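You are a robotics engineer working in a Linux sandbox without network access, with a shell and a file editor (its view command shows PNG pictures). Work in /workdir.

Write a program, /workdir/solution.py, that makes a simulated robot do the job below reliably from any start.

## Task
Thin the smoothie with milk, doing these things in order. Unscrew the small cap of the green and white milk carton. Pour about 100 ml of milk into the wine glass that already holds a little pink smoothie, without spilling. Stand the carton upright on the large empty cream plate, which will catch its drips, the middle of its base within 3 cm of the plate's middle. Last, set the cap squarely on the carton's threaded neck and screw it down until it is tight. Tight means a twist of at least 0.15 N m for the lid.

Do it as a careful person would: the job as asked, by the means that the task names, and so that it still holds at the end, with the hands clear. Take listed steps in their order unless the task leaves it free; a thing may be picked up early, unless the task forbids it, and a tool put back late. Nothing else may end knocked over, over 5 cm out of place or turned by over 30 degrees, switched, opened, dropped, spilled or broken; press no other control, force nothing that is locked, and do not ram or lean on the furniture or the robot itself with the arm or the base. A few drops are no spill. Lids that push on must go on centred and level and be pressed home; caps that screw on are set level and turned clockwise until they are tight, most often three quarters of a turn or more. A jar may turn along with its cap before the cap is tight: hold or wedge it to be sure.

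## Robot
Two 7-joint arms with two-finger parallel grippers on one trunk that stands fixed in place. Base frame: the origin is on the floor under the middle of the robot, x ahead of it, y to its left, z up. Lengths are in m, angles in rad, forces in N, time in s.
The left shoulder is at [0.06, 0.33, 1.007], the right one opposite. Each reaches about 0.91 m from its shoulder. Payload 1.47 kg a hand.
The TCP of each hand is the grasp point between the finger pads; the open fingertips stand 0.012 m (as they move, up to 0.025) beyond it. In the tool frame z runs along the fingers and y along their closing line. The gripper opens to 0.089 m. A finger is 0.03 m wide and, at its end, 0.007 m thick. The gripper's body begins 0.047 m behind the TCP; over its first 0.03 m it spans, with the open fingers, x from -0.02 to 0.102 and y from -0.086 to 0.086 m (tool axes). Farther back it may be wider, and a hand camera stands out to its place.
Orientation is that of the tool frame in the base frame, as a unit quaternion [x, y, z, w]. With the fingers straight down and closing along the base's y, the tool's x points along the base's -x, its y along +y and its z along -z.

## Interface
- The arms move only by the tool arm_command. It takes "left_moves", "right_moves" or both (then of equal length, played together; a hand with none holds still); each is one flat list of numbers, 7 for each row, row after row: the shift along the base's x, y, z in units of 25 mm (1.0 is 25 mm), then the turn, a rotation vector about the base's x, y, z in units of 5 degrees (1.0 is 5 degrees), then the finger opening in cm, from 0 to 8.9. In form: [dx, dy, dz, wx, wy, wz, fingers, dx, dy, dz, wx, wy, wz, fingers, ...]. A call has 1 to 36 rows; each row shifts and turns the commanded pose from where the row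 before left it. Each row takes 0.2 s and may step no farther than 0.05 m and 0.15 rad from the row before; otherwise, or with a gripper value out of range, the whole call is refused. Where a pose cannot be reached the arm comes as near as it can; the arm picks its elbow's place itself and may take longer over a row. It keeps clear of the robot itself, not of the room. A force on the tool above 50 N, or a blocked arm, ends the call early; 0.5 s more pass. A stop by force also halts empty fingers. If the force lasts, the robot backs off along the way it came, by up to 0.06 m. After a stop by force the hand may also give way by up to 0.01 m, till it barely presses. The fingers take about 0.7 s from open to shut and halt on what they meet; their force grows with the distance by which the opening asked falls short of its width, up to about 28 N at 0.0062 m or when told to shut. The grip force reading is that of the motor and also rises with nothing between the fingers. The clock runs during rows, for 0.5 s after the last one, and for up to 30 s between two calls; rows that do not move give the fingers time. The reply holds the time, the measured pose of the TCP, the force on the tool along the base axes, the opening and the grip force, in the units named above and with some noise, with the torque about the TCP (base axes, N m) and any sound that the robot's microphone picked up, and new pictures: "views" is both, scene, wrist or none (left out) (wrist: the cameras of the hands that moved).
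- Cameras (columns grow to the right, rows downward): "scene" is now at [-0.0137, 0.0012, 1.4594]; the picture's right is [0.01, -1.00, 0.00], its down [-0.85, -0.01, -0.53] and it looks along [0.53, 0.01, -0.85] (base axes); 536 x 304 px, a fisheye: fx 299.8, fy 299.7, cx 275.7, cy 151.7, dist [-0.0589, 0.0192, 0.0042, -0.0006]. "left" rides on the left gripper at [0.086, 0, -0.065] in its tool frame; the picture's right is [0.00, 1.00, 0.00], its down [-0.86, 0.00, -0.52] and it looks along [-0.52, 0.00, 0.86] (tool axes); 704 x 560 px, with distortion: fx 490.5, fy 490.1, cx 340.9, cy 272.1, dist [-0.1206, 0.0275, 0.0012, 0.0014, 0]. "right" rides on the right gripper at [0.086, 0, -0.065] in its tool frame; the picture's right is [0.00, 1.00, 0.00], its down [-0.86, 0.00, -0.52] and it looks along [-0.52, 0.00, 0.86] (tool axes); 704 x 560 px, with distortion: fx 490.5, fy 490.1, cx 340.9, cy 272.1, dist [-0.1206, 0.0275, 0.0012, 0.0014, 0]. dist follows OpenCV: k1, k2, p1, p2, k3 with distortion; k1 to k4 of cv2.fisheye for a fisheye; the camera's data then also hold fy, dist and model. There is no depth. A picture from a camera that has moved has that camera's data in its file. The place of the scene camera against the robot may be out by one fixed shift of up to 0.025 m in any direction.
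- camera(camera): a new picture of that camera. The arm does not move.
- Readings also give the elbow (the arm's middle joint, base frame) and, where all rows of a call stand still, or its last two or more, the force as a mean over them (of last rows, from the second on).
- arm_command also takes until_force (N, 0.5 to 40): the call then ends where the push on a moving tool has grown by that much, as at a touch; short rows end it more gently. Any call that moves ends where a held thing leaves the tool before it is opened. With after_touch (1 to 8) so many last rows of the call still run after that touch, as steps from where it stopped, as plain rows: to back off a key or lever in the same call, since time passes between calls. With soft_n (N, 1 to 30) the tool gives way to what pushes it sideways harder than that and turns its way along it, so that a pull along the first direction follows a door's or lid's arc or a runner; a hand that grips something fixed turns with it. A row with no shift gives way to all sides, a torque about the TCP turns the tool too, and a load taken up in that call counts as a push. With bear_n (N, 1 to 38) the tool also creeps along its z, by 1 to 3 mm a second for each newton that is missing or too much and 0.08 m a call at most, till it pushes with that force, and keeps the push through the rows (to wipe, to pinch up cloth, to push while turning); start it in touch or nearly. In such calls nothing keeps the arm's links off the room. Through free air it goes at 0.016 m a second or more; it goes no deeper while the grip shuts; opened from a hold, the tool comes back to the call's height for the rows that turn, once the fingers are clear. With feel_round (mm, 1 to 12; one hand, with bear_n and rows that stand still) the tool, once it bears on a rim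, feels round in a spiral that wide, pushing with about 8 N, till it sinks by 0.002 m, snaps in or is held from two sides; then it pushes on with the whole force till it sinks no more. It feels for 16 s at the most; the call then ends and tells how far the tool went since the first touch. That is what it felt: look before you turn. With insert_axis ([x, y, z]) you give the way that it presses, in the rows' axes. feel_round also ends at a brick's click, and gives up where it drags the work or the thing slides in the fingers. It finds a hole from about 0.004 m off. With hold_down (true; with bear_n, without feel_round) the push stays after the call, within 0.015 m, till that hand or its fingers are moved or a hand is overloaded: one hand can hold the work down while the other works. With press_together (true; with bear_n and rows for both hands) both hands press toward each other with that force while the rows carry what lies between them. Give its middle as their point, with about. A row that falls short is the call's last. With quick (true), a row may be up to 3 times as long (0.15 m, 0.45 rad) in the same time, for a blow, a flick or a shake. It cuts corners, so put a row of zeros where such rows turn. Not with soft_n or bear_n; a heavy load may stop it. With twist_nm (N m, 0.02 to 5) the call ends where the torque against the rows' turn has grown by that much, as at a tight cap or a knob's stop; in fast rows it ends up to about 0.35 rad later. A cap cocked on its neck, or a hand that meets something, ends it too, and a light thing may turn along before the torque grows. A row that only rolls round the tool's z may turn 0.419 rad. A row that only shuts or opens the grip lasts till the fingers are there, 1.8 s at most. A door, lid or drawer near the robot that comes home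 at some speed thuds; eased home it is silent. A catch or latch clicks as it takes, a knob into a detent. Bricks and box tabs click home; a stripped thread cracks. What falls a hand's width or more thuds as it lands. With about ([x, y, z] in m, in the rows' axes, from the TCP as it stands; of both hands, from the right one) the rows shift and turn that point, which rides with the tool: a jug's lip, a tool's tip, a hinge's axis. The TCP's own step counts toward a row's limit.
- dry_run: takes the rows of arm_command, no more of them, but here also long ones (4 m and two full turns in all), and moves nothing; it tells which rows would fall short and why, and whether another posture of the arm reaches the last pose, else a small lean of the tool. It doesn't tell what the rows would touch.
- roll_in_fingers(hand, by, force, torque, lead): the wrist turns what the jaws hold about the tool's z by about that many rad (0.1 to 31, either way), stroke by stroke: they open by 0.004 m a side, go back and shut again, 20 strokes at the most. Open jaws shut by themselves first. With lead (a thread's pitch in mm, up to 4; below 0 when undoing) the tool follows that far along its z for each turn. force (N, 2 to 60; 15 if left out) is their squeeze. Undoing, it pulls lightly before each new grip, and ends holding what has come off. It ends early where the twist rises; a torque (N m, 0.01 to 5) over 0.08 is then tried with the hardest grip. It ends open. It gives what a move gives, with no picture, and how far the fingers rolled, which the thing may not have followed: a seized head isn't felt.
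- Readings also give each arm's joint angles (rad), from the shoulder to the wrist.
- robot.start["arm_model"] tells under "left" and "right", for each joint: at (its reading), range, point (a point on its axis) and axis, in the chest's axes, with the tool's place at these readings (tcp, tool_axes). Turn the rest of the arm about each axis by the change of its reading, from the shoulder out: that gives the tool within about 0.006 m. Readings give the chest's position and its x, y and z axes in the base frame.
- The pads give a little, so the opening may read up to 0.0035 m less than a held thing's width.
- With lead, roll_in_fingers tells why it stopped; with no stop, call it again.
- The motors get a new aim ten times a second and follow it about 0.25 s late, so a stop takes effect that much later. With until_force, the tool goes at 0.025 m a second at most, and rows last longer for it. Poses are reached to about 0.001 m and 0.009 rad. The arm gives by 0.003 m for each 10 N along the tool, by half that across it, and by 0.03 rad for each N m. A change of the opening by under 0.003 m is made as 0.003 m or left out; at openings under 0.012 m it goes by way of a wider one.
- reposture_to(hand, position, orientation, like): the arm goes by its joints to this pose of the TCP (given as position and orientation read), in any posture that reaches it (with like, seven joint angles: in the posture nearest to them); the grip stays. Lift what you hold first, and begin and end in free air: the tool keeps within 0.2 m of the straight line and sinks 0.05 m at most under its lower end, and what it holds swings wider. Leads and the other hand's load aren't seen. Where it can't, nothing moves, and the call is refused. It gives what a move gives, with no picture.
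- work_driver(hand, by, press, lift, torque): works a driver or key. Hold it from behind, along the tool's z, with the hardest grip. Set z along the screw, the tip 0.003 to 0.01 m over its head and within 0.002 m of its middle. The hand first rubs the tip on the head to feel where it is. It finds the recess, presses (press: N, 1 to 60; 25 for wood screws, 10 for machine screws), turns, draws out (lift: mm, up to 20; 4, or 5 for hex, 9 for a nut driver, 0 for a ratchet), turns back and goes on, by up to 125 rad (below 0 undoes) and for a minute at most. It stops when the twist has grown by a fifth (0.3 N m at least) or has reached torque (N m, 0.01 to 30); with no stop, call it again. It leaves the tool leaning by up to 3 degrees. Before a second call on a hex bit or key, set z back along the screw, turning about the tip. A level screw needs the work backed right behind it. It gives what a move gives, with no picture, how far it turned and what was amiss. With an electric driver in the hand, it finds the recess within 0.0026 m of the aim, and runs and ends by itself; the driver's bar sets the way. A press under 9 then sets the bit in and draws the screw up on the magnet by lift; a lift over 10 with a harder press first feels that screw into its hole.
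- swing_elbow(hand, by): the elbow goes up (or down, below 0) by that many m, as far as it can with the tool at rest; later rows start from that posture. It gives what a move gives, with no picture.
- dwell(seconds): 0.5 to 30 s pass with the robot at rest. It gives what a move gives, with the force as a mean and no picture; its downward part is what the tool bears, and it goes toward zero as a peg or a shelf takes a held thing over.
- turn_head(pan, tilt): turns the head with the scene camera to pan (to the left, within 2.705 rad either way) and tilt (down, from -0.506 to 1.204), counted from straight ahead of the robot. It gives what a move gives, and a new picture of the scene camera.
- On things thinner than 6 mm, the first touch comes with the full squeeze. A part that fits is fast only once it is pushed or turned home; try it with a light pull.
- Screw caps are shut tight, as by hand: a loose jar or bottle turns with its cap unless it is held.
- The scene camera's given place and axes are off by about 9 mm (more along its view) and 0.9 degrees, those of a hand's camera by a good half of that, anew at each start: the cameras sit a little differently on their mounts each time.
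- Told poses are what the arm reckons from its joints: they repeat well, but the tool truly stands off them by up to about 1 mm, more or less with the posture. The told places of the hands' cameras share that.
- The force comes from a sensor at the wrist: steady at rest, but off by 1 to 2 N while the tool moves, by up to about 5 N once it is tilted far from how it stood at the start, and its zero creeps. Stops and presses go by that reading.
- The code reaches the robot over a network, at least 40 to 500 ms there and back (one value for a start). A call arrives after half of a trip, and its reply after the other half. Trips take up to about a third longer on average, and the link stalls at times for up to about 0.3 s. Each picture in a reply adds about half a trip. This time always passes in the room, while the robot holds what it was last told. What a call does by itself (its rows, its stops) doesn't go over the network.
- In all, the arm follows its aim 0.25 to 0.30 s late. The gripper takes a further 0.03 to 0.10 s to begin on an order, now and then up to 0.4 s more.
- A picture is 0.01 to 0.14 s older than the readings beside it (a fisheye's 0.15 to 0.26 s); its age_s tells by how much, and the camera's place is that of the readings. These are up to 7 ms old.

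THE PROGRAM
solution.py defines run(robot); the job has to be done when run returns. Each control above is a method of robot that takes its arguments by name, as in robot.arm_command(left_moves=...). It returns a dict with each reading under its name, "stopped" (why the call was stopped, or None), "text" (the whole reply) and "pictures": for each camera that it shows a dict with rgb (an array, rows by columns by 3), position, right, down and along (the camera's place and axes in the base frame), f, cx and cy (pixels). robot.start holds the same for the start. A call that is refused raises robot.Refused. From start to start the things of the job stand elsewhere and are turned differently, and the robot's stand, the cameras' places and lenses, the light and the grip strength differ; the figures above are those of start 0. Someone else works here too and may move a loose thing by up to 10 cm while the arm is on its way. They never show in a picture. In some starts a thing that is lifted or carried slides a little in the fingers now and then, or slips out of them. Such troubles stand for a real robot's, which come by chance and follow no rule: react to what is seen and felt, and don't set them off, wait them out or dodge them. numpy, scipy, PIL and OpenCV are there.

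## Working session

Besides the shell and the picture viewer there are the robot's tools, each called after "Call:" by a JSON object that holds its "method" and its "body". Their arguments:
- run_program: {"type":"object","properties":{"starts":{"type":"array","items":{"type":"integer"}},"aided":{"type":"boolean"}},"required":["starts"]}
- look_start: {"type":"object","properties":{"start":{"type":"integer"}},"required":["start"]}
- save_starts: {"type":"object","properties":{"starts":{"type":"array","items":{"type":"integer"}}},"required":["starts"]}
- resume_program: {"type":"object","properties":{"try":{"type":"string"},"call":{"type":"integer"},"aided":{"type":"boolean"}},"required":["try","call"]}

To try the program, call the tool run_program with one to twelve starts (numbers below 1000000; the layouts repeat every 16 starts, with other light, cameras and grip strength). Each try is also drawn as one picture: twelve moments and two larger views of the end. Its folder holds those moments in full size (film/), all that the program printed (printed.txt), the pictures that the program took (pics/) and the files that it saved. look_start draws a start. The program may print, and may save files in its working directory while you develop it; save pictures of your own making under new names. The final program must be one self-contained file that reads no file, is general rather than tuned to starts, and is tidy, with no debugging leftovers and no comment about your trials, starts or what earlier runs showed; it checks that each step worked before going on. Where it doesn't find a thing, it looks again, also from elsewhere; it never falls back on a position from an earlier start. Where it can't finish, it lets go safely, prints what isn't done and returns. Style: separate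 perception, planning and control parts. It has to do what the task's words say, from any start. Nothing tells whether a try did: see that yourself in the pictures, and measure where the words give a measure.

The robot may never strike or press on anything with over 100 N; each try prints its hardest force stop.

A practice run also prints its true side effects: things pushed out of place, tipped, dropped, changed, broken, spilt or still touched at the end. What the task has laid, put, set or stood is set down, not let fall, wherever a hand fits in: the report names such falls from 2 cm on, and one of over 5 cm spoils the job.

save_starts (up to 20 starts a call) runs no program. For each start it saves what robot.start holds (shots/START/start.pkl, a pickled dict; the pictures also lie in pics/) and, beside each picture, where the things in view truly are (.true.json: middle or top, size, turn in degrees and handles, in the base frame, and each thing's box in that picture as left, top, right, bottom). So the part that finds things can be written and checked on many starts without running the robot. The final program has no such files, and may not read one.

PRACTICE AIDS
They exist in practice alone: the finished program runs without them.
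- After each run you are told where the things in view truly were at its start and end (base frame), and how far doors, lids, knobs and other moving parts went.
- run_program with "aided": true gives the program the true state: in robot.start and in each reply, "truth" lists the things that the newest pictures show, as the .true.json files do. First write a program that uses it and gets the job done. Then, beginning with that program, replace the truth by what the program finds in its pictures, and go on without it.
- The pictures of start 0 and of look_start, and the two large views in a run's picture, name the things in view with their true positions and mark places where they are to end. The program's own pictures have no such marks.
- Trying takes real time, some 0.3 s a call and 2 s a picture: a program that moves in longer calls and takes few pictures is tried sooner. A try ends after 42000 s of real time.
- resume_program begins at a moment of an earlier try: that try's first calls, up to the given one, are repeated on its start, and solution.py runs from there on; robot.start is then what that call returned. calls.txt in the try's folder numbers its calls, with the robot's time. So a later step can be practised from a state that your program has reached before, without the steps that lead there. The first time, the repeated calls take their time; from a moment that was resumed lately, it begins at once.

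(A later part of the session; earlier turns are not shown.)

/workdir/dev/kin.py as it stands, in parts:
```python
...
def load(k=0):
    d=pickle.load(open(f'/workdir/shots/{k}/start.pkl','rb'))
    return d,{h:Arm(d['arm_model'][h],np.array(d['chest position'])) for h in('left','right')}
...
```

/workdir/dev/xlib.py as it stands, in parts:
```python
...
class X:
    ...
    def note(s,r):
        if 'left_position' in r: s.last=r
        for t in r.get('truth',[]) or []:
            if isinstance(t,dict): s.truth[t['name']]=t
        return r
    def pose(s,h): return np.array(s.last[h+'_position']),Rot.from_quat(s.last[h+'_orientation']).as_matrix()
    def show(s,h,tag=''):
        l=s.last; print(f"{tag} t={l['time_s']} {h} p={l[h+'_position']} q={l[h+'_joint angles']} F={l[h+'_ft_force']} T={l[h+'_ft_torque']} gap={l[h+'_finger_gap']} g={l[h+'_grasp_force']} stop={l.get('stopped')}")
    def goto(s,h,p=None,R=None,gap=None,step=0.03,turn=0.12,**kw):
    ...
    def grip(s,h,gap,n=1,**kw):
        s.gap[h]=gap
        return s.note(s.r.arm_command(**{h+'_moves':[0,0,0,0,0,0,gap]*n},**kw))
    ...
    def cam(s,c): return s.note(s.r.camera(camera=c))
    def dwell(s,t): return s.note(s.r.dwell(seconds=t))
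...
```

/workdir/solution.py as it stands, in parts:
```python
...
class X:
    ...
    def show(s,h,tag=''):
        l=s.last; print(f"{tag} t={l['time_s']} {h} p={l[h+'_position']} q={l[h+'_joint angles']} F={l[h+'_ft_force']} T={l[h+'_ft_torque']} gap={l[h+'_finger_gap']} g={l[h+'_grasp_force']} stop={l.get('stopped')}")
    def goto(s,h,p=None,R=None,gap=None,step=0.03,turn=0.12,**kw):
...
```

View /workdir/v/a.png

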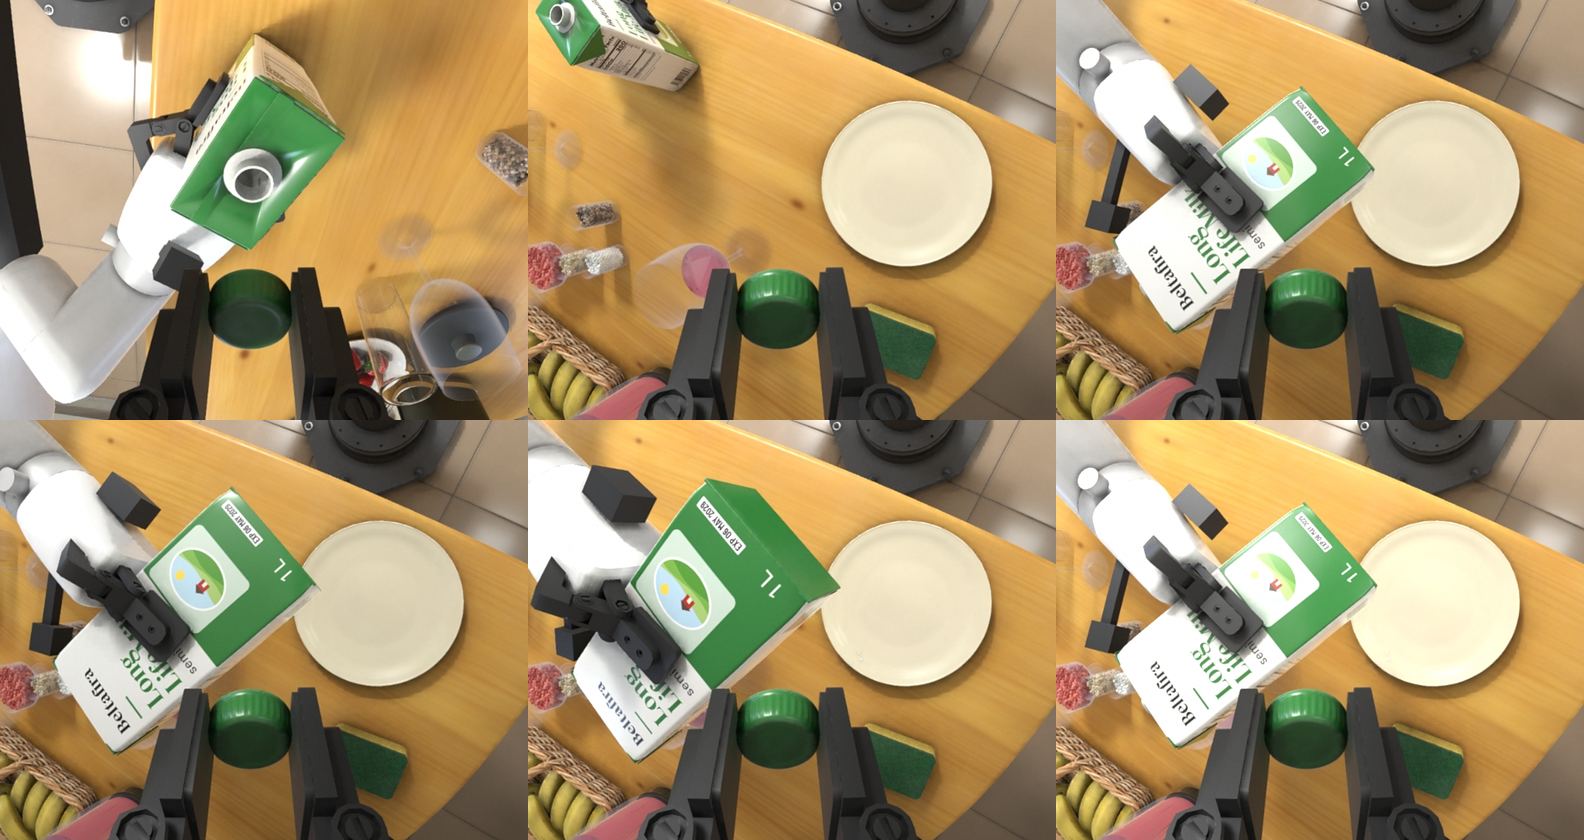

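```bash
cd /workdir/dev; cat > e4.py <<'E'
def brief(r): print({k:v for k,v in r.items() if not k.startswith(('left_','right_','text','truth','chest','head','pictures'))})
def run(robot):
    x=X(robot); x.gap['right']=5.4; x.gap['left']=2.0
    p,R=x.pose('left')
    x.goto('left',(0.4537,-0.1442+0.002,0.995),R,step=0.015); x.show('left')
    r=x.goto('left',(0.4537,-0.1442+0.002,0.975),R,step=0.001,until_force=3,views='wrist'); x.show('left'); brief(r); print(x.truth['lid'])
    r=x.grip('left',2.0,2,bear_n=6,feel_round=4,views='wrist'); x.show('left'); brief(r); print(x.truth['lid'])
    for i in range(3):
        r=x.note(robot.roll_in_fingers(hand='left',by=10,force=20,lead=3,torque=0.25)); x.show('left'); brief(r); x.cam('left'); print(x.truth['lid'])
        if r['stopped']: break
    x.grip('left',2.0); x.show('left')
    r=x.note(robot.arm_command(left_moves=[0,0,0,0,0,-0.3,2.0]*10,twist_nm=0.2)); x.show('left'); x.show('right'); brief(r)
    x.dwell(1); x.show('left'); x.show('right')
    x.grip('left',5.0); p,R=x.pose('left'); x.goto('left',p+[0,0,0.08],views='wrist'); print(x.truth['lid'])
    x.grip('right',8.9); p,R=x.pose('right'); x.goto('right',p-0.1*R[:,2]); x.cam('left'); print(x.truth['lid'],x.truth['long life milk carton'])
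E
cat xlib.py e4.py > ../solution.py
```

```text
(no output)
```

Call:
{"method": "resume_program", "body": {"try": "003_start9", "call": 37, "aided": true}}

```text
start 9: the program ran to its end; ended at 179 s after 13 calls; force stops 0; side effects: none; picture: runs/005_start9/film.png
truly, at the start (base frame, m): long life milk carton middle [0.45, -0.225, 0.861], turned 50.0 degrees; wine glass middle [0.656, 0.091, 0.86], turned -152.0 degrees; side plate middle [0.472, 0.24, 0.77], turned -98.0 degrees; lid middle [0.45, -0.225, 0.961], turned 50.0 degrees
truly, at the end (base frame, m): long life milk carton middle [0.453, -0.142, 0.861], turned 64.0 degrees; wine glass middle [0.656, 0.091, 0.86], turned -152.0 degrees; side plate middle [0.472, 0.24, 0.77], turned -98.0 degrees; lid middle [0.453, -0.142, 0.961], turned 108.0 degrees; wine glass middle [0.675, -0.295, 0.86], turned -90.0 degrees; tall glass middle [0.67, -0.395, 0.835], turned -90.0 degrees; shot glass of chia seeds middle [0.728, -0.158, 0.798], turned -90.0 degrees; strawberry middle [0.673, -0.526, 0.781], turned -70.0 degrees; shot glass of sesame seeds middle [0.791, -0.113, 0.798], turned -90.0 degrees; strawberry middle [0.673, -0.572, 0.782], turned 40.0 degrees; strawberry middle [0.722, -0.532, 0.779], turned 162.0 degrees; strawberry plate middle [0.695, -0.55, 0.77], turned -90.0 degrees; shot glass of hemp seeds middle [0.828, -0.166, 0.798], turned -90.0 degrees
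 about the tool's z of": [5.934, -0.698], 'the left tool went since the first touch': [0.0006, -0.0043, -0.0043]}
{'name': 'lid', 'centre': [0.456, -0.145, 0.965], 'size': [0.027, 0.027, 0.011], 'yaw': 19.0, 'tilt': 1, 'foot_top_z': [0.959, 0.97]}
 t=168.8 left p=[0.4537, -0.1454, 0.9806] q=[0.721, 0.539, 0.225, 1.278, -0.112, 1.351, -1.133] F=[0.2, -0.1, 0.3] T=[0.01, 0.04, -0.01] gap=0.0409 g=0.0 stop=the twist at the wrist rose to the torque asked for
{'stopped': 'the twist at the wrist rose to the torque asked for', 'time_s': 168.8, 'fingers rolled': 4.538, 'strokes': 3}
{'name': 'lid', 'centre': [0.454, -0.144, 0.961], 'size': [0.027, 0.027, 0.011], 'yaw': 110.0, 'tilt': 1, 'foot_top_z': [0.956, 0.967]}
 t=170.7 left p=[0.4535, -0.1453, 0.9807] q=[0.721, 0.539, 0.225, 1.276, -0.112, 1.353, -1.133] F=[-0.6, 0.3, 0.7] T=[0.01, 0.01, -0.04] gap=0.0268 g=27.8 stop=None
 t=171.8 left p=[0.4534, -0.1451, 0.9807] q=[0.716, 0.539, 0.23, 1.276, -0.112, 1.354, -1.154] F=[-0.6, 0.7, 0.2] T=[-0.03, 0.04, -0.17] gap=0.0268 g=27.3 stop=stopped in row 3 (left hand): the torque grew by the amount asked; the commanded pose is now the measured one
 t=171.8 right p=[0.4502, -0.1502, 0.8509] q=[1.494, -1.649, -1.92, 2.709, 0.651, 0.086, -2.569] F=[0.9, -0.8, -0.8] T=[-0.09, 0.09, 0.22] gap=0.0589 g=16.8 stop=stopped in row 3 (left hand): the torque grew by the amount asked; the commanded pose is now the measured one
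{'stopped': 'stopped in row 3 (left hand): the torque grew by the amount asked; the commanded pose is now the measured one', 'time_s': 171.8, "left joints allow a turn about the tool's z of": [2.094, -4.538], 'stopped in row 3 (left hand)': 'the torque grew by the amount asked; the commanded pose is now the measured one'}
 t=173.4 left p=[0.4535, -0.1451, 0.9807] q=[0.717, 0.539, 0.23, 1.274, -0.112, 1.354, -1.152] F=[-0.4, 0.2, 0.3] T=[0.03, 0.06, -0.13] gap=0.0268 g=27.0 stop=None
 t=173.4 right p=[0.4503, -0.1502, 0.8509] q=[1.492, -1.651, -1.92, 2.71, 0.651, 0.082, -2.571] F=[0.1, 0.4, 0.1] T=[-0.03, 0.09, 0.17] gap=0.0589 g=17.5 stop=None
{'name': 'lid', 'centre': [0.454, -0.144, 0.961], 'size': [0.027, 0.027, 0.011], 'yaw': 108.0, 'tilt': 1, 'foot_top_z': [0.956, 0.967]}
{'name': 'lid', 'centre': [0.453, -0.142, 0.961], 'size': [0.027, 0.027, 0.011], 'yaw': 108.0, 'tilt': 0, 'foot_top_z': [0.956, 0.967]} {'name': 'long life milk carton', 'centre': [0.453, -0.142, 0.861], 'size': [0.09, 0.061, 0.203], 'yaw': 64.0, 'tilt': 0, 'foot_top_z': [0.76, 0.963]}
```

```bash
cd /workdir; cut -c1-400 runs/005_start9/printed.txt | head -12
```

```text
 t=131.5 left p=[0.4544, -0.1418, 0.9965] q=[1.225, 0.548, -0.511, 1.276, 0.267, 1.379, 2.477] F=[0.3, 0.2, -0.1] T=[-0.03, 0.04, 0.0] gap=0.0268 g=27.6 stop=None
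 t=134.6 left p=[0.4546, -0.1425, 0.9872] q=[1.225, 0.552, -0.508, 1.297, 0.269, 1.356, 2.475] F=[-0.1, 0.0, 0.5] T=[-0.01, 0.01, 0.0] gap=0.0268 g=28.3 stop=stopped in row 12 (left hand): the force on the tool changed by as much as was asked; the commanded pose now lies on the row's line, as far along as the tool got
{'stopped': "stopped in row 12 (left hand): the force on the tool changed by as much as was asked; the commanded pose now lies on the row's line, as far along as the tool got", 'time_s': 134.6, "left joints allow a turn about the tool's z of": [5.76, -0.698], 'stopped in row 12 (left hand)': "the force on the tool changed by as much as was asked; the commanded pose now lies on the row's line, as f
{'name': 'lid', 'centre': [0.455, -0.141, 0.969], 'size': [0.027, 0.027, 0.011], 'yaw': 18.0, 'tilt': 0, 'foot_top_z': [0.963, 0.974]}
 t=151.9 left p=[0.4557, -0.1468, 0.9831] q=[1.197, 0.59, -0.483, 1.237, 0.269, 1.393, 2.478] F=[-4.1, 3.1, 6.3] T=[0.05, 0.4, -0.02] gap=0.0268 g=27.5 stop=None
{'stopped': None, 'time_s': 151.9, "left joints allow a turn about the tool's z of": [5.934, -0.698], 'the left tool went since the first touch': [0.0006, -0.0043, -0.0043]}
{'name': 'lid', 'centre': [0.456, -0.145, 0.965], 'size': [0.027, 0.027, 0.011], 'yaw': 19.0, 'tilt': 1, 'foot_top_z': [0.959, 0.97]}
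 t=168.8 left p=[0.4537, -0.1454, 0.9806] q=[0.721, 0.539, 0.225, 1.278, -0.112, 1.351, -1.133] F=[0.2, -0.1, 0.3] T=[0.01, 0.04, -0.01] gap=0.0409 g=0.0 stop=the twist at the wrist rose to the torque asked for
{'stopped': 'the twist at the wrist rose to the torque asked for', 'time_s': 168.8, 'fingers rolled': 4.538, 'strokes': 3}
{'name': 'lid', 'centre': [0.454, -0.144, 0.961], 'size': [0.027, 0.027, 0.011], 'yaw': 110.0, 'tilt': 1, 'foot_top_z': [0.956, 0.967]}
 t=170.7 left p=[0.4535, -0.1453, 0.9807] q=[0.721, 0.539, 0.225, 1.276, -0.112, 1.353, -1.133] F=[-0.6, 0.3, 0.7] T=[0.01, 0.01, -0.04] gap=0.0268 g=27.8 stop=None
 t=171.8 left p=[0.4534, -0.1451, 0.9807] q=[0.716, 0.539, 0.23, 1.276, -0.112, 1.354, -1.154] F=[-0.6, 0.7, 0.2] T=[-0.03, 0.04, -0.17] gap=0.0268 g=27.3 stop=stopped in row 3 (left hand): the torque grew by the amount asked; the commanded pose is now the measured one
```

```bash
mkdir -p /workdir/src; cd /workdir/src; cat > 10_geometry.py <<'E'
# ---------------------------------------------------------------------------
# Geometry
# ---------------------------------------------------------------------------

UP = np.array([0.0, 0.0, 1.0])


def unit(v):
    return np.asarray(v, float) / np.linalg.norm(v)


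def wrap(angle, period=2 * np.pi):
    return (angle + period / 2) % period - period / 2


def turn(rotvec):
    return cv2.Rodrigues(np.asarray(rotvec, float))[0]


def rotvec_of(R):
    return Rotation.from_matrix(R).as_rotvec()


def level_dir(heading):
    return np.array([np.cos(heading), np.sin(heading), 0.0])


def heading_of(v):
    return np.arctan2(v[1], v[0])


def at_height(p, z):
    return np.array([p[0], p[1], z], float)


def level_distance(a, b):
    return float(np.hypot(a[0] - b[0], a[1] - b[1]))


def tool_down(heading):
    """Fingers straight down, the camera's side of the hand toward the heading."""
    x = level_dir(heading)
    return np.column_stack([x, np.cross(-UP, x), -UP])


def tool_level(heading, tilt=0.0):
    """Fingers level along the heading, camera on top, then rolled to the left by tilt."""
    z = level_dir(heading)
    return turn(-tilt * z) @ np.column_stack([UP, np.cross(z, UP), z])


def ring(radius, z=0.0, n=48):
    a = np.arange(n) * 2 * np.pi / n
    return np.column_stack([radius * np.cos(a), radius * np.sin(a), np.full(n, z)])


def lattice(xs, ys, zs):
    return np.stack(np.meshgrid(xs, ys, zs, indexing="ij"), -1).reshape(-1, 3).astype(float)


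class Kinematics:
    """One arm's chain of joints, from the model that the robot gives."""

    def __init__(self, model, chest, chest_axes):
        A = np.array(chest_axes).T
        self.rest = np.array(model["at"])
        self.low, self.high = np.array(model["range"]).T
        self.points = np.array(model["point"]) @ A.T + chest
        self.axes = np.array([unit(A @ a) for a in model["axis"]])
        self.tcp = A @ model["tcp"] + chest
        self.tool = Rotation.from_matrix(A @ np.array(model["tool_axes"]).T).as_matrix()
        self.shoulder = self.points[0]

    def forward(self, q):
        """TCP, tool axes, and a point and the axis of each joint."""
        R, t = np.eye(3), np.zeros(3)
        points, axes = np.empty((7, 3)), np.empty((7, 3))
        for i in range(7):
            points[i], axes[i] = R @ self.points[i] + t, R @ self.axes[i]
            R = R @ turn(self.axes[i] * (q[i] - self.rest[i]))
            t = points[i] - R @ self.points[i]
        return R @ self.tcp + t, R @ self.tool, points, axes

    def margin(self, q):
        """How far the nearest joint is from an end of its range."""
        return float(min((q - self.low).min(), (self.high - q).min()))

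    def solve(self, p, R, seed, steps=60):
        """Joint angles for a pose, near the seed and away from the joints' ends; or None."""
        q = np.clip(seed, self.low, self.high)
        for i in range(steps):
            tcp, tool, points, axes = self.forward(q)
            error = np.r_[p - tcp, 0.25 * rotvec_of(R @ tool.T)]
            J = np.vstack([np.cross(axes, tcp - points).T, 0.25 * axes.T])
            inverse = J.T @ np.linalg.inv(J @ J.T + 1e-4 * np.eye(6))
            step = inverse @ error
            if i < steps - 12:
                away = np.maximum(self.low + 0.6 - q, 0) - np.maximum(q - self.high + 0.6, 0)
                wish = 0.5 * away + 0.05 * (seed - q)
                step += wish - inverse @ (J @ wish)
            size = np.abs(step).max()
            if size < 1e-3:
                break
            q = np.clip(q + step * min(1.0, 0.3 / size), self.low, self.high)
        return q if np.linalg.norm(error) < 1.5e-3 else None

    def skeleton(self, q):
        """Points along the links, from the shoulder to the gripper's body."""
        tcp, tool, points, _ = self.forward(q)
        wrist_axis = tcp - 0.247 * tool[:, 2]
        corners = [points[0], points[2], points[3], points[4], wrist_axis, tcp - 0.07 * tool[:, 2]]
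        return np.vstack([np.linspace(a, b, 2 + int(np.linalg.norm(b - a) / 0.04))
                          for a, b in zip(corners, corners[1:])])
E
cat > 00_head.py <<'E'
import cv2
import numpy as np
from scipy import ndimage
from scipy.optimize import least_squares
from scipy.spatial import ConvexHull
from scipy.spatial.transform import Rotation
E
cd ../dev; cat > layouts.py <<'E'
import json,glob,pickle,numpy as np
def layout(s):
    T={}
    for f in glob.glob(f'/workdir/shots/{s%16}/pics/*.true.json'):
        for t in json.load(open(f))['things']: T[t['name']]=t
    return T
def start(s): return pickle.load(open(f'/workdir/shots/{s}/start.pkl','rb'))
E
cat > post2.py <<'E'
exec(open('../src/00_head.py').read()+open('../src/10_geometry.py').read())
from layouts import *
np.set_printoptions(precision=2,suppress=True,linewidth=200)
d=start(0); K=Kinematics(d['arm_model']['right'],np.array(d['chest position']),d['chest axes'])
seed=np.array([-0.3,0.9,1.0,2.4,-2.6,1.6,2.4]); r=np.radians
def show(n,p,R):
    q=K.solve(np.array(p),R,seed)
    if q is None: print(n,None); return
    P=K.forward(q)[2]; print(n,q,'m %.2f'%K.margin(q),'elbow',P[3],'wrist',P[4])
for h in (-20,0,20,40):
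    show(f'spot {h}',(0.45,-0.12,0.85),tool_level(r(h))); show(f' pre {h}',np.array((0.45,-0.12,0.85))-0.09*level_dir(r(h)),tool_level(r(h))); show(f' high {h}',np.array((0.45,-0.12,1.12))-0.09*level_dir(r(h)),tool_level(r(h)))
for pl in ((0.528,0.343),(0.387,0.136),(0.459,0.347),(0.515,0.014)):
    for h in (0,20,40): show(f'plate {pl} {h}',(*pl,0.86),tool_level(r(h)))
for g in ((0.861,0.124),(0.9,0.13),(0.77,0.2),(0.584,-0.141)):
  for h in (-30,-15,0,15):
    for t in (60,100):
        R=tool_level(r(h),r(t)); show(f'pour {g} {h} {t}',np.array((*g,0.995))-R@[0.113+.008,-0.01,0.008],R)
E
python3 post2.py
```

```text
spot -20 [-0.2   1.17  1.15  2.57 -2.46  2.43  2.52] m 0.54 elbow [ 0.34 -0.34  1.1 ] wrist [ 0.2  -0.08  0.91]
 pre -20 [ 0.04  1.36  1.23  2.55 -2.27  2.72  2.65] m 0.39 elbow [ 0.35 -0.27  1.05] wrist [ 0.12 -0.04  0.92]
 high -20 [-0.43  0.87  2.11  2.56 -1.89  2.46  2.11] m 0.60 elbow [ 0.27 -0.38  1.22] wrist [ 0.11 -0.07  1.16]
spot 0 [-0.27  0.77  1.02  2.79 -2.62  2.01  2.66] m 0.37 elbow [ 0.29 -0.35  1.2 ] wrist [ 0.2  -0.16  0.92]
 pre 0 [-0.16  1.04  1.11  2.93 -2.53  2.42  2.64] m 0.23 elbow [ 0.33 -0.33  1.14] wrist [ 0.11 -0.16  0.92]
 high 0 [-0.91  1.24  2.43  2.95 -2.14  2.1   1.78] m 0.21 elbow [ 0.25 -0.52  1.14] wrist [ 0.11 -0.19  1.14]
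spot 20 [-0.24  0.44  0.74  2.89 -3.05  1.68  2.86] m 0.01 elbow [ 0.22 -0.33  1.26] wrist [ 0.23 -0.22  0.92]
 pre 20 [-0.12  0.41  0.76  3.14 -2.89  1.93  2.95] m 0.02 elbow [ 0.21 -0.31  1.26] wrist [ 0.14 -0.25  0.92]
 high 20 [-1.82  1.56  2.46  3.1  -2.24  0.95  1.55] m 0.06 elbow [ 0.02 -0.62  1.05] wrist [ 0.16 -0.31  1.12]
spot 40 None
 pre 40 None
 high 40 [-2.08  1.43  2.12  2.86 -2.56  0.13  1.55] m 0.30 elbow [-0.04 -0.6   1.08] wrist [ 0.24 -0.39  1.12]
plate (0.528, 0.343) 0 None
plate (0.528, 0.343) 20 [ 0.77  1.24  0.64  1.19 -2.59  1.25  2.23] m 0.47 elbow [ 0.25 -0.11  1.06] wrist [0.32 0.2  0.91]
plate (0.528, 0.343) 40 [ 0.7   1.09  0.49  1.35 -2.87  0.94  2.54] m 0.18 elbow [ 0.26 -0.13  1.1 ] wrist [0.37 0.15 0.92]
plate (0.387, 0.136) 0 [ 0.44  1.14  1.07  2.1  -2.43  2.19  2.38] m 0.63 elbow [ 0.29 -0.17  1.11] wrist [0.14 0.08 0.91]
plate (0.387, 0.136) 20 [ 0.33  0.86  0.94  2.35 -2.58  1.83  2.5 ] m 0.48 elbow [ 0.28 -0.21  1.17] wrist [0.17 0.01 0.92]
plate (0.387, 0.136) 40 [ 0.22  0.66  0.82  2.48 -2.94  1.5   2.65] m 0.12 elbow [ 0.25 -0.25  1.22] wrist [ 0.22 -0.05  0.93]
plate (0.459, 0.347) 0 [ 1.04  1.5   0.84  0.78 -2.5   1.65  2.  ] m 0.56 elbow [ 0.18 -0.06  0.99] wrist [0.21 0.28 0.89]
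plate (0.459, 0.347) 20 [ 0.79  1.2   0.72  1.35 -2.57  1.42  2.23] m 0.48 elbow [ 0.24 -0.1   1.08] wrist [0.25 0.21 0.91]
plate (0.459, 0.347) 40 [ 0.73  1.02  0.54  1.54 -2.8   1.09  2.5 ] m 0.25 elbow [ 0.25 -0.13  1.12] wrist [0.3  0.15 0.92]
plate (0.515, 0.014) 0 [ 0.05  0.88  0.94  2.32 -2.54  1.85  2.49] m 0.52 elbow [ 0.3  -0.28  1.17] wrist [ 0.27 -0.03  0.92]
plate (0.515, 0.014) 20 [-0.04  0.66  0.8   2.46 -2.88  1.52  2.65] m 0.18 elbow [ 0.27 -0.3   1.22] wrist [ 0.3  -0.1   0.93]
plate (0.515, 0.014) 40 None
pour (0.861, 0.124) -30 60 [ 0.52  1.47  0.84  0.55 -2.48  1.46  0.79] m 0.58 elbow [ 0.3  -0.15  1.  ] wrist [0.55 0.09 0.96]
pour (0.861, 0.124) -30 100 [ 0.43  1.27  0.85  0.75 -2.41  1.51  0.04] m 0.65 elbow [ 0.31 -0.17  1.06] wrist [0.54 0.09 1.04]
pour (0.861, 0.124) -15 60 [ 0.27  1.22  0.72  1.03 -2.49  1.24  0.99] m 0.57 elbow [ 0.33 -0.22  1.07] wrist [0.57 0.02 0.98]
pour (0.861, 0.124) -15 100 [ 0.21  1.07  0.77  1.09 -2.42  1.22  0.2 ] m 0.64 elbow [ 0.32 -0.24  1.11] wrist [0.57 0.01 1.05]
pour (0.861, 0.124) 0 60 [ 0.24  1.13  0.49  1.04 -2.56  0.84  1.2 ] m 0.49 elbow [ 0.33 -0.24  1.09] wrist [ 0.61 -0.05  0.99]
pour (0.861, 0.124) 0 100 [ 0.16  1.01  0.6   1.07 -2.5   0.8   0.36] m 0.56 elbow [ 0.32 -0.26  1.13] wrist [ 0.61 -0.06  1.06]
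pour (0.861, 0.124) 15 60 [ 0.37  1.24  0.09  0.68 -2.76  0.38  1.65] m 0.29 elbow [ 0.33 -0.22  1.05] wrist [ 0.65 -0.08  1.01]
pour (0.861, 0.124) 15 100 [ 0.29  1.15  0.23  0.64 -2.65  0.27  0.7 ] m 0.41 elbow [ 0.33 -0.23  1.08] wrist [ 0.66 -0.1   1.08]
pour (0.9, 0.13) -30 60 None
pour (0.9, 0.13) -30 100 None
pour (0.9, 0.13) -15 60 None
pour (0.9, 0.13) -15 100 [ 0.33  1.29  0.81  0.67 -2.46  1.07  0.05] m 0.59 elbow [ 0.32 -0.2   1.05] wrist [0.6  0.01 1.04]
pour (0.9, 0.13) 0 60 None
pour (0.9, 0.13) 0 100 [ 0.25  1.28  0.69  0.6  -2.49  0.65  0.13] m 0.56 elbow [ 0.33 -0.22  1.05] wrist [ 0.64 -0.06  1.05]
pour (0.9, 0.13) 15 60 None
pour (0.9, 0.13) 15 100 None
pour (0.77, 0.2) -30 60 [ 0.62  1.41  0.89  0.73 -2.46  1.71  0.83] m 0.60 elbow [ 0.28 -0.13  1.02] wrist [0.46 0.17 0.97]
pour (0.77, 0.2) -30 100 [ 0.57  1.22  0.86  0.87 -2.35  1.73  0.07] m 0.70 elbow [ 0.28 -0.14  1.08] wrist [0.45 0.16 1.04]
pour (0.77, 0.2) -15 60 [ 0.36  1.17  0.82  1.21 -2.46  1.5   1.  ] m 0.59 elbow [ 0.31 -0.2   1.09] wrist [0.48 0.09 0.98]
pour (0.77, 0.2) -15 100 [ 0.32  1.    0.83  1.27 -2.36  1.46  0.22] m 0.70 elbow [ 0.3  -0.21  1.13] wrist [0.48 0.08 1.06]
pour (0.77, 0.2) 0 60 [ 0.28  1.03  0.64  1.33 -2.53  1.13  1.17] m 0.52 elbow [ 0.31 -0.22  1.12] wrist [0.52 0.03 0.99]
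pour (0.77, 0.2) 0 100 [ 0.2   0.9   0.74  1.37 -2.46  1.08  0.35] m 0.59 elbow [ 0.3  -0.25  1.16] wrist [0.52 0.02 1.06]
pour (0.77, 0.2) 15 60 [ 0.36  0.97  0.34  1.23 -2.71  0.74  1.47] m 0.34 elbow [ 0.31 -0.22  1.13] wrist [ 0.56 -0.01  1.  ]
pour (0.77, 0.2) 15 100 [ 0.3   0.86  0.41  1.23 -2.62  0.63  0.64] m 0.43 elbow [ 0.3  -0.24  1.16] wrist [ 0.57 -0.03  1.08]
pour (0.584, -0.141) -30 60 [-0.49  0.34  1.21  2.6  -2.03  1.7   1.59] m 0.56 elbow [ 0.18 -0.34  1.28] wrist [ 0.29 -0.14  1.01]
pour (0.584, -0.141) -30 100 [-0.18 -0.22  0.82  2.61 -1.81  1.19  0.79] m 0.55 elbow [ 0.04 -0.29  1.3 ] wrist [ 0.28 -0.15  1.09]
pour (0.584, -0.141) -15 60 [-0.46  0.07  0.94  2.68 -2.37  1.31  1.77] m 0.47 elbow [ 0.13 -0.32  1.3 ] wrist [ 0.3  -0.2   1.01]
pour (0.584, -0.141) -15 100 [-0.4  -0.33  0.8   2.65 -2.3   0.88  1.06] m 0.51 elbow [ 0.02 -0.27  1.3 ] wrist [ 0.3  -0.21  1.1 ]
pour (0.584, -0.141) 0 60 [-0.51  0.06  0.76  2.67 -2.87  1.17  1.94] m 0.18 elbow [ 0.13 -0.33  1.3 ] wrist [ 0.33 -0.26  1.02]
pour (0.584, -0.141) 0 100 [-0.51 -0.28  0.73  2.61 -2.87  0.82  1.4 ] m 0.18 elbow [ 0.04 -0.28  1.3 ] wrist [ 0.33 -0.26  1.1 ]
pour (0.584, -0.141) 15 60 None
pour (0.584, -0.141) 15 100 None
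```

```bash
cd /workdir/src; cat > 50_control.py <<'E'
# ---------------------------------------------------------------------------
# Control
# ---------------------------------------------------------------------------


class Trouble(Exception):
    """A step of the job cannot be finished."""


def floats(values):
    return [float(v) for v in values]


class Link:
    """The robot, and the newest readings that it has sent."""

    def __init__(self, robot):
        self.robot = robot
        self.readings = dict(robot.start)

    def call(self, control, **arguments):
        reply = getattr(self.robot, control)(**arguments)
        self.readings.update(reply)
        return reply


class Hand:
    """One arm with its gripper and its camera."""

    def __init__(self, link, name):
        start = link.readings
        self.link, self.name = link, name
        self.arm = Kinematics(start["arm_model"][name], np.array(start["chest position"]),
                              start["chest axes"])
        self.asked_gap = OPEN
        self.mount_error = np.zeros(6)

    def reading(self, what):
        return self.link.readings[f"{self.name}_{what}"]

    @property
    def position(self):
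        return np.array(self.reading("position"))

    @property
    def axes(self):
        return Rotation.from_quat(self.reading("orientation")).as_matrix()

    @property
    def joints(self):
        return np.array(self.reading("joint angles"))

    @property
    def gap(self):
        return self.reading("finger_gap")

    def in_tool(self, point):
        return self.axes.T @ (point - self.position)

    def in_base(self, point):
        return self.position + self.axes @ point

    def look(self):
        picture = self.link.call("camera", camera=self.name)["pictures"][self.name]
        return View(picture, self.position, self.axes, self.gap, self.mount_error)

    def rows(self, poses):
        rows, (p0, R0) = [], (self.position, self.axes)
        for p, R in poses:
            rows.append(floats([*(p - p0) / 0.025, *np.degrees(rotvec_of(R @ R0.T)) / 5,
                                self.asked_gap * 100]))
            p0, R0 = p, R
        return rows

    def play(self, rows, **options):
        """Runs the rows; gives why they were stopped, or None."""
        for first in range(0, len(rows), 36):
            flat = [v for row in rows[first:first + 36] for v in row]
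            reply = self.link.call("arm_command", **{f"{self.name}_moves": flat}, **options)
            if reply["stopped"]:
                return reply["stopped"]
        return None

    def move(self, p, R=None, speed=0.2, spin=0.7, about=np.zeros(3), **options):
        """Takes a point of the tool (the TCP if none is given) straight to p, easing in and out."""
        p0, R0 = self.in_base(about), self.axes
        w = np.zeros(3) if R is None else rotvec_of(R @ R0.T)
        angle = np.linalg.norm(w)
        length = np.linalg.norm(p - p0) + angle * np.linalg.norm(about)
        n = int(np.ceil(np.pi / 2 * max(length / speed, angle / spin, 1e-3) / ROW_TIME))
        shares = (1 - np.cos(np.pi * np.arange(1, n + 1) / n)) / 2
        poses = [(p0 + s * (p - p0) - turn(s * w) @ R0 @ about, turn(s * w) @ R0) for s in shares]
        return self.play(self.rows(poses), **options)

    def go(self, p, R=None, **options):
        """Like move, but the pose has to be reached."""
        R = self.axes if R is None else R
        stopped = self.move(p, R, **options)
        if stopped or not self.is_at(p, R, options.get("about", np.zeros(3))):
            raise Trouble(f"the {self.name} hand did not get to its place ({stopped or 'out of reach'})")

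    def is_at(self, p, R, about=np.zeros(3)):
        return (np.linalg.norm(self.in_base(about) - p) < 0.008
                and np.linalg.norm(rotvec_of(R @ self.axes.T)) < 0.05)

    def settle(self, p, R):
        """Takes out the last millimetre of a move."""
        for _ in range(3):
            if np.linalg.norm(self.position - p) < 0.0004 and np.linalg.norm(rotvec_of(R @ self.axes.T)) < 0.005:
                return
            self.move(p, R, speed=0.02, spin=0.1)

    def feel(self, shift, force, step=0.001):
        """Creeps by the shift till something pushes back; tells whether something did."""
        n = max(1, int(np.ceil(np.linalg.norm(shift) / step)))
        p, R = self.position, self.axes
        poses = [(p + shift * (i + 1) / n, R) for i in range(n)]
        return self.play(self.rows(poses), until_force=force) is not None

    def stay(self, **options):
        return self.play(self.rows([(self.position, self.axes)] * 2), **options)

    def set_fingers(self, gap, **options):
        self.asked_gap = gap
        self.play(self.rows([(self.position, self.axes)]), **options)

    def mean_force(self, seconds=0.5):
        self.link.call("dwell", seconds=seconds)
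        return np.array(self.reading("mean force"))

    def repose(self, p, R, joints):
        """Goes to a pose by the joints; tells whether the robot took it."""
        try:
            self.link.call("reposture_to", hand=self.name, position=floats(p), like=floats(joints),
                           orientation=floats(Rotation.from_matrix(R).as_quat()))
        except self.link.robot.Refused:
            return False
        return self.is_at(p, R)

    def roll(self, **arguments):
        reply = self.link.call("roll_in_fingers", hand=self.name, **arguments)
        return reply["stopped"] or "", reply.get("fingers rolled", 0.0)
E
cd ../dev; cat > spy.py <<'E'
import pickle as _pk, time as _time
class Spy:
    """dev only: records replies, keeps the truth"""
    def __init__(s,robot):
        s._r=robot; s.start=robot.start; s.Refused=robot.Refused; s.log=[]; s.truth={}; s.tag=''; s.n=0; s._note('start',{},robot.start)
    def _note(s,name,kw,r):
        ts=r.get('truth') or []
        for t in ts:
            n=t['name']
            if n=='wine glass' and n in s.truth and t.get('yaw')==-90.0 and s.truth[n].get('yaw')!=-90.0: n='empty glass'
            s.truth[n]=t
        e={k:v for k,v in r.items() if k not in('text','pictures')}
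        e['pics']={c:{k:(v if k!='rgb' else cv2.imencode('.png',v)[1]) for k,v in p.items()} for c,p in (r.get('pictures') or {}).items()}
        s.log.append(dict(call=name,kw=kw,tag=s.tag,reply=e,text=r.get('text','') if name!='camera' else ''))
    def __getattr__(s,name):
        def f(**kw):
            try: r=getattr(s._r,name)(**kw)
            except s.Refused as e:
                print('REFUSED',name,e); raise
            s._note(name,kw,r); return r
        return f
    def save(s): _pk.dump(s.log,open('log.pkl','wb'))
E
cat > c1.py <<'E'
OPEN=0.089; ROW_TIME=0.2
class View:
    def __init__(s,*a): pass
np.set_printoptions(precision=3,suppress=True,linewidth=200)
CAM_P=np.array([0.086,0,-0.065]); CAM_R=Rotation.from_matrix(np.array([[0,1,0],[-0.856,0,-0.517],[-0.517,0,0.856]]).T).as_matrix()
def cam_pose(eye,target,roll):
    a=unit(target-eye); right=turn(a*roll)@unit(np.cross(UP,a)); R=np.column_stack([right,np.cross(a,right),a])@CAM_R.T
    return eye-R@CAM_P,R
def best_posture(hand,poses):
    best=None; q0=hand.joints
    for i,(p,R,pen) in enumerate(poses):
        az=heading_of(p-hand.arm.shoulder)*(1 if hand.name=='right' else -1)
        for q7 in (-2,0,2):
            q=hand.arm.solve(p,R,np.array([az,0.3,0,1.4,0,1.4,q7]))
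            if q is None: continue
            c=pen+4*max(0,0.5-hand.arm.margin(q))+0.05*np.abs(q-q0).sum()
            if best is None or c<best[0]: best=(c,p,R,q)
    return best[1:]
def run(robot):
    spy=Spy(robot)
    try: job(spy)
    finally: spy.save()
def job(spy):
    link=Link(spy); L=Hand(link,'left'); Rt=Hand(link,'right'); T=spy.truth; r=np.radians
    def tag(t,h=None):
        spy.tag=t
        if h: print(t,link.readings['time_s'],h.name,h.position,h.joints,'m%.2f'%h.arm.margin(h.joints),'low %.3f'%h.arm.skeleton(h.joints)[:,2].min(),h.gap,h.reading('grasp_force'))
    def pic(h,t): tag(t,h); h.look()
    C=lambda: np.array(T['long life milk carton']['centre'])
    Y=lambda: r(T['long life milk carton']['yaw'])
    out=turn([0,-r(8),0])
    L.go(np.array([0.38,0.19,1.25]),out@tool_down(np.pi)); Rt.go(np.array([0.38,-0.19,1.25]),out@tool_down(np.pi))
    pic(L,'survey'); pic(Rt,'survey')
    L.go(np.array([0.33,0.33,1.25]),tool_down(r(215)))
    c=C(); pl=np.array(T['side plate']['centre'])
    spot=np.array([0.46,-0.11,0]) if pl[1]>0.1 else np.array([0.42,-0.14,0])
    hs=heading_of(spot-Rt.arm.shoulder)-r(38)
    high=at_height(c,1.12)-0.05*level_dir(heading_of(c-Rt.arm.shoulder))
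    p,R,q=best_posture(Rt,[(high,tool_down(Y()+k*np.pi),0) for k in(0,1)])
    print('want',q,Rt.repose(p,R,q)); tag('high',Rt)
    Rt.go(at_height(C(),1.03),R); pic(Rt,'hover')
    Rt.go(at_height(C(),0.932),R,speed=0.08); pic(Rt,'around')
    f0=Rt.mean_force(); Rt.set_fingers(0.054); Rt.go(Rt.position+0.035*UP,speed=0.06); print('weight',Rt.mean_force()-f0); pic(Rt,'lifted')
    h0=heading_of(R[:,0]); opts=[]
    for k in(0,1):
        dh=wrap(hs+k*np.pi-h0); q=Rt.arm.solve(at_height(spot,0.967),tool_down(h0+dh),Rt.joints+np.r_[0,0,0,0,0,0,dh])
        if q is not None: opts.append((abs(dh)+10*max(0,0.5-Rt.arm.margin(q)),dh))
    dh=min(opts)[1]
    Rt.go(at_height(spot,0.967),tool_down(h0+dh),speed=0.12); pic(Rt,'carried')
    Rt.go(at_height(spot,0.94),speed=0.06); print('touch',Rt.feel(-0.015*UP,2.5),Rt.position)
    Rt.set_fingers(OPEN); Rt.go(at_height(spot,1.15)); tag('released',Rt)
    Rs=tool_level(hs); z=Rs[:,2]; pre=at_height(spot,0.85)-0.10*z
    q=Rt.arm.solve(at_height(pre,1.12),Rs,np.array([-0.4,0.9,1.8,2.6,-2.1,2.2,2.1])); print('want',q,Rt.repose(at_height(pre,1.12),Rs,q)); tag('side high',Rt)
    Rt.go(pre,Rs); pic(Rt,'pre')
    az=heading_of(spot-L.arm.shoulder); cap=at_height(C(),0.966)
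    L.go(cap+0.09*UP,tool_down(az+r(230))); pic(L,'cal0')
    L.go(cap+0.07*UP,tool_down(az+r(330))); pic(L,'cal1')
    L.go(cap+0.07*UP,tool_down(az+r(70))); pic(L,'cal2')
    R=tool_down(az+r(330)); Rp=turn(R[:,1]*r(25))@R
    L.go(cap+0.07*UP,R); L.go(cap+0.07*UP,Rp); pic(L,'cal3')
    L.go(cap+0.07*UP,R)
    Rs=tool_level(hs+wrap(Y()-hs,np.pi)); z=Rs[:,2]
    Rt.go(at_height(C(),0.85)-0.008*z,Rs,speed=0.08); pic(L,'around2'); f0=Rt.mean_force(1)
    Rt.set_fingers(0.054); pic(Rt,'held'); pic(L,'held')
    cap=at_height(np.array(T['lid']['centre']),0.966); neck=Rt.in_tool(at_height(cap,0.963))
    L.set_fingers(0.045); L.go(cap+0.016*UP,R,speed=0.06); L.settle(cap+0.016*UP,R); pic(L,'atcap')
    L.set_fingers(0.02); pic(L,'capgrip'); pg=L.position
    print(L.roll(by=-12,force=30,lead=-3)); tag('unscrewed',L); L.asked_gap=0.02
    L.go(L.position+0.03*UP,speed=0.04); pic(L,'capoff'); print(T['lid'])
    L.go(L.position+0.08*UP); pic(L,'capup')
    g=at_height(np.array(T['wine glass']['centre']),0.89)
    def view(azs,el,dist):
        return best_posture(L,[(*cam_pose(g+dist*(np.cos(r(el))*level_dir(r(a))+np.sin(r(el))*UP),g,r(ro)),abs(ro)/200) for a in azs for ro in(-60,-30,0,30,60)])
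    p,R,q=view([185],58,0.33); print('want',q,L.repose(p,R,q)); pic(L,'glass0')
    p,R,q=view([150],36,0.27); print('want',q,L.repose(p,R,q)); pic(L,'glass1')
    g=at_height(np.array(T['wine glass']['centre']),0.959)
    Rt.go(Rt.position+0.03*UP,speed=0.06); w=f0-Rt.mean_force(1); print('weight',w); pic(Rt,'lifted2')
    Rt.go(Rt.position+0.1*UP)
    hp=heading_of(g-Rt.arm.shoulder)-r(42); d=level_dir(hp+np.pi/2); lip=neck+[0,-0.01,0]
    Rt.go(Rt.position,tool_level(hp,r(60))); tag('tilted',Rt)
    Lp=g-0.008*d+0.03*UP
    Rt.go(Lp+0.05*UP,tool_level(hp,r(66)),about=lip,speed=0.12); tag('over',Rt)
    V=(w[2]/9.81*1000-35)/1.03; t0=90+(360-V)/27.7-5; t0=min(t0,90); print('V',V,t0)
    Rt.go(Lp+0.004*UP,tool_level(hp,r(t0-3)),about=lip,speed=0.05,spin=0.3); pic(L,'pour0')
    fs=[]
    for k in range(3):
        Rt.move(Lp,tool_level(hp,r(t0-2+k)),about=lip,speed=0.03,spin=0.2); fs.append(Rt.mean_force()[2])
    fb=np.mean(fs); print('before',fs); t=t0; hist=[]
    while t<125:
        t+=0.7; Rt.move(Lp,tool_level(hp,r(t)),about=lip,speed=0.03,spin=0.2)
        f1=Rt.mean_force()[2]; spy.tag='pour %.1f'%t
        if len(hist)%2 or (hist and hist[-1]-fb>0.25): L.look()
        f2=Rt.mean_force()[2]; hist.append(f2); print('%.1f %.1f %.2f %.2f'%(t,link.readings['time_s'],f1-fb,f2-fb))
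        if np.mean(hist[-2:])-fb>0.8: break
    fs=[]
    for k in range(3):
        Rt.move(Lp,tool_level(hp,r(t0-k)),about=lip,speed=0.03,spin=0.3); fs.append(Rt.mean_force()[2])
    print('poured',np.mean(fs)-fb); pic(L,'poured'); tag('poured',Rt)
    Rt.go(Lp+0.05*UP,tool_level(hp,r(60)),about=lip,speed=0.08)
    pic(L,'poured2')
    Rt.go(at_height(spot,0.98),tool_level(hp,r(60)),speed=0.15); Rt.go(at_height(spot,0.93),tool_level(hs))
    pl=np.array(T['side plate']['centre']); az=heading_of(pl-L.arm.shoulder)
    L.go(L.position+0.06*UP)
    p,R,q=best_posture(L,[(at_height(pl,1.14),tool_down(az+r(300)),0)]); print('want',q,L.repose(p,R,q)); pic(L,'plate')
    pl=np.array(T['side plate']['centre']); Rs=tool_level(heading_of(pl-Rt.arm.shoulder)-r(35))
    Rt.go(at_height(pl,1.0),Rs,about=neck,speed=0.15); pic(L,'overplate'); tag('overplate',Rt)
    Rt.go(at_height(pl,0.982),Rs,about=neck,speed=0.05); print('touch',Rt.feel(-0.02*UP,2.5),Rt.position); tag('onplate',Rt); pic(L,'onplate')
    n=Rt.in_base(neck); print('neck',n,C())
    L.go(n+0.06*UP,R); pic(L,'neck'); L.go(n+0.033*UP,R,speed=0.05); L.settle(n+0.033*UP,R); pic(L,'neck2')
    print('touch',L.feel(-0.02*UP,3),L.position-n); pic(L,'seated'); print(T['lid'])
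    print(L.roll(by=12,force=20,lead=3,torque=0.25)); print(L.position-n); L.set_fingers(0.05); L.go(L.position+0.1*UP); 
    Rt.set_fingers(OPEN); Rt.go(Rt.position-0.09*Rs[:,2],speed=0.1); pic(L,'end'); tag('end',Rt); print(T['lid'],T['long life milk carton'])
E
cat ../src/00_head.py ../src/10_geometry.py ../src/50_control.py spy.py c1.py > ../solution.py
```

```text
(no output)
```

Call:
{"method": "run_program", "body": {"starts": [0], "aided": true}}

```text
start 0: the program crashed; ended at 189 s after 125 calls; force stops 0; side effects: spilled 8 ml or g; milk is still touched; milk/cap is still touched; something was spilt; picture: runs/006_start0/film.png
truly, at the start (base frame, m): long life milk carton middle [0.659, -0.075, 0.861], turned 97.0 degrees; wine glass middle [0.861, 0.124, 0.86], turned 54.0 degrees; side plate middle [0.51, 0.201, 0.77], turned -116.0 degrees; lid middle [0.659, -0.075, 0.961], turned 97.0 degrees
truly, at the end (base frame, m): long life milk carton middle [0.51, 0.202, 0.869], turned -166.0 degrees; wine glass middle [0.861, 0.124, 0.86], turned 54.0 degrees; side plate middle [0.514, 0.205, 0.77], turned -120.0 degrees; lid middle [0.769, 0.175, 1.066], turned -133.0 degrees; sponge middle [0.705, 0.375, 0.776]; paper straw middle [0.823, 0.386, 0.868], turned -84.0 degrees; paper straw middle [0.835, 0.389, 0.868], turned -50.0 degrees; paper straw middle [0.847, 0.403, 0.868], turned -26.0 degrees; paper straw middle [0.85, 0.412, 0.868], turned -14.0 degrees; paper straw middle [0.795, 0.435, 0.868], turned 145.0 degrees; paper straw middle [0.848, 0.426, 0.868], turned 15.0 degrees; paper straw middle [0.802, 0.441, 0.868], turned 134.0 degrees; paper straw middle [0.842, 0.437, 0.868], turned 48.0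 degrees; glass of straws middle [0.819, 0.416, 0.835], turned -90.0 degrees; blender jug middle [1.051, 0.117, 0.873], turned -177.0 degrees; shot glass of sesame seeds middle [0.841, -0.063, 0.798], turned -90.0 degrees
0.52   1.187  0.524  1.044  2.555] m0.50 low 1.007 0.0268 28.0
weight [ 0.07  0.12 -0.26]
lifted2 114.0 right [ 0.454 -0.109  0.879] [-0.155  0.716  1.126  2.665 -2.262  2.033  2.672] m0.38 low 0.879 0.0587 16.7
tilted 118.5 right [ 0.454 -0.109  0.98 ] [-0.698  0.328  1.749  2.683 -1.997  1.693  1.506] m0.48 low 0.979 0.0587 16.6
over 124.5 right [0.828 0.013 1.002] [ 0.145  1.14   0.873  1.119 -2.541  1.208  0.794] m0.51 low 1.002 0.0587 17.1
V -59.712201735894624 90
pour0 128.0 left [0.763 0.181 1.022] [ 0.504  0.641 -0.52   1.187  0.524  1.045  2.553] m0.50 low 1.007 0.0268 27.9
before [np.float64(-4.34), np.float64(-4.47), np.float64(-4.56)]
90.7 136.9 -0.05 -0.04
91.4 140.0 0.05 0.03
92.1 143.0 0.12 0.15
92.8 146.1 -0.19 -0.16
93.5 149.1 0.18 0.24
94.2 152.2 0.25 0.32
94.9 155.2 0.57 0.62
95.6 158.3 0.57 0.67
96.3 161.4 0.77 0.85
97.0 164.5 1.14 1.22
poured 1.296666666666666
poured 170.8 left [0.763 0.181 1.022] [ 0.504  0.641 -0.52   1.187  0.524  1.045  2.553] m0.50 low 1.007 0.0268 28.3
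poured 170.8 right [0.827 0.007 0.995] [ 0.162  1.1    0.785  1.148 -2.498  1.187  0.471] m0.56 low 0.994 0.0587 16.4
poured2 173.7 left [0.763 0.181 1.022] [ 0.504  0.641 -0.52   1.187  0.524  1.045  2.553] m0.50 low 1.007 0.0268 27.7
REFUSED reposture_to it found no way there; nothing moved
want [ 0.297 -0.003 -0.018  1.547  0.     1.597 -1.047] False
plate 182.9 left [0.763 0.181 1.082] [ 0.45   0.667 -0.518  0.967  0.504  1.225  2.609] m0.45 low 1.007 0.0268 28.0
overplate 187.8 left [0.763 0.181 1.082] [ 0.45   0.667 -0.518  0.969  0.506  1.223  2.609] m0.45 low 1.007 0.0268 27.8
overplate 187.8 right [0.502 0.199 0.89 ] [ 0.325  0.998  0.929  1.927 -2.655  1.618  2.29 ] m0.40 low 0.889 0.0587 17.0
Traceback (most recent call last):
  File "solution.py", line 304, in run
    try: job(spy)
         ~~~^^^^^
  File "solution.py", line 390, in job
    Rt.go(at_height(pl,0.982),Rs,about=neck,speed=0.05); print('touch',Rt.feel(-0.02*UP,2.5),Rt.position); tag('onplate',Rt); pic(L,'onplate')
    ~~~~~^^^^^^^^^^^^^^^^^^^^^^^^^^^^^^^^^^^^^^^^^^^^^^
  File "solution.py", line 219, in go
    raise Trouble(f"the {self.name} hand did not get to its place ({stopped or 'out of reach'})")
<run_path>.Trouble: the right hand did not get to its place (out of reach)
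```

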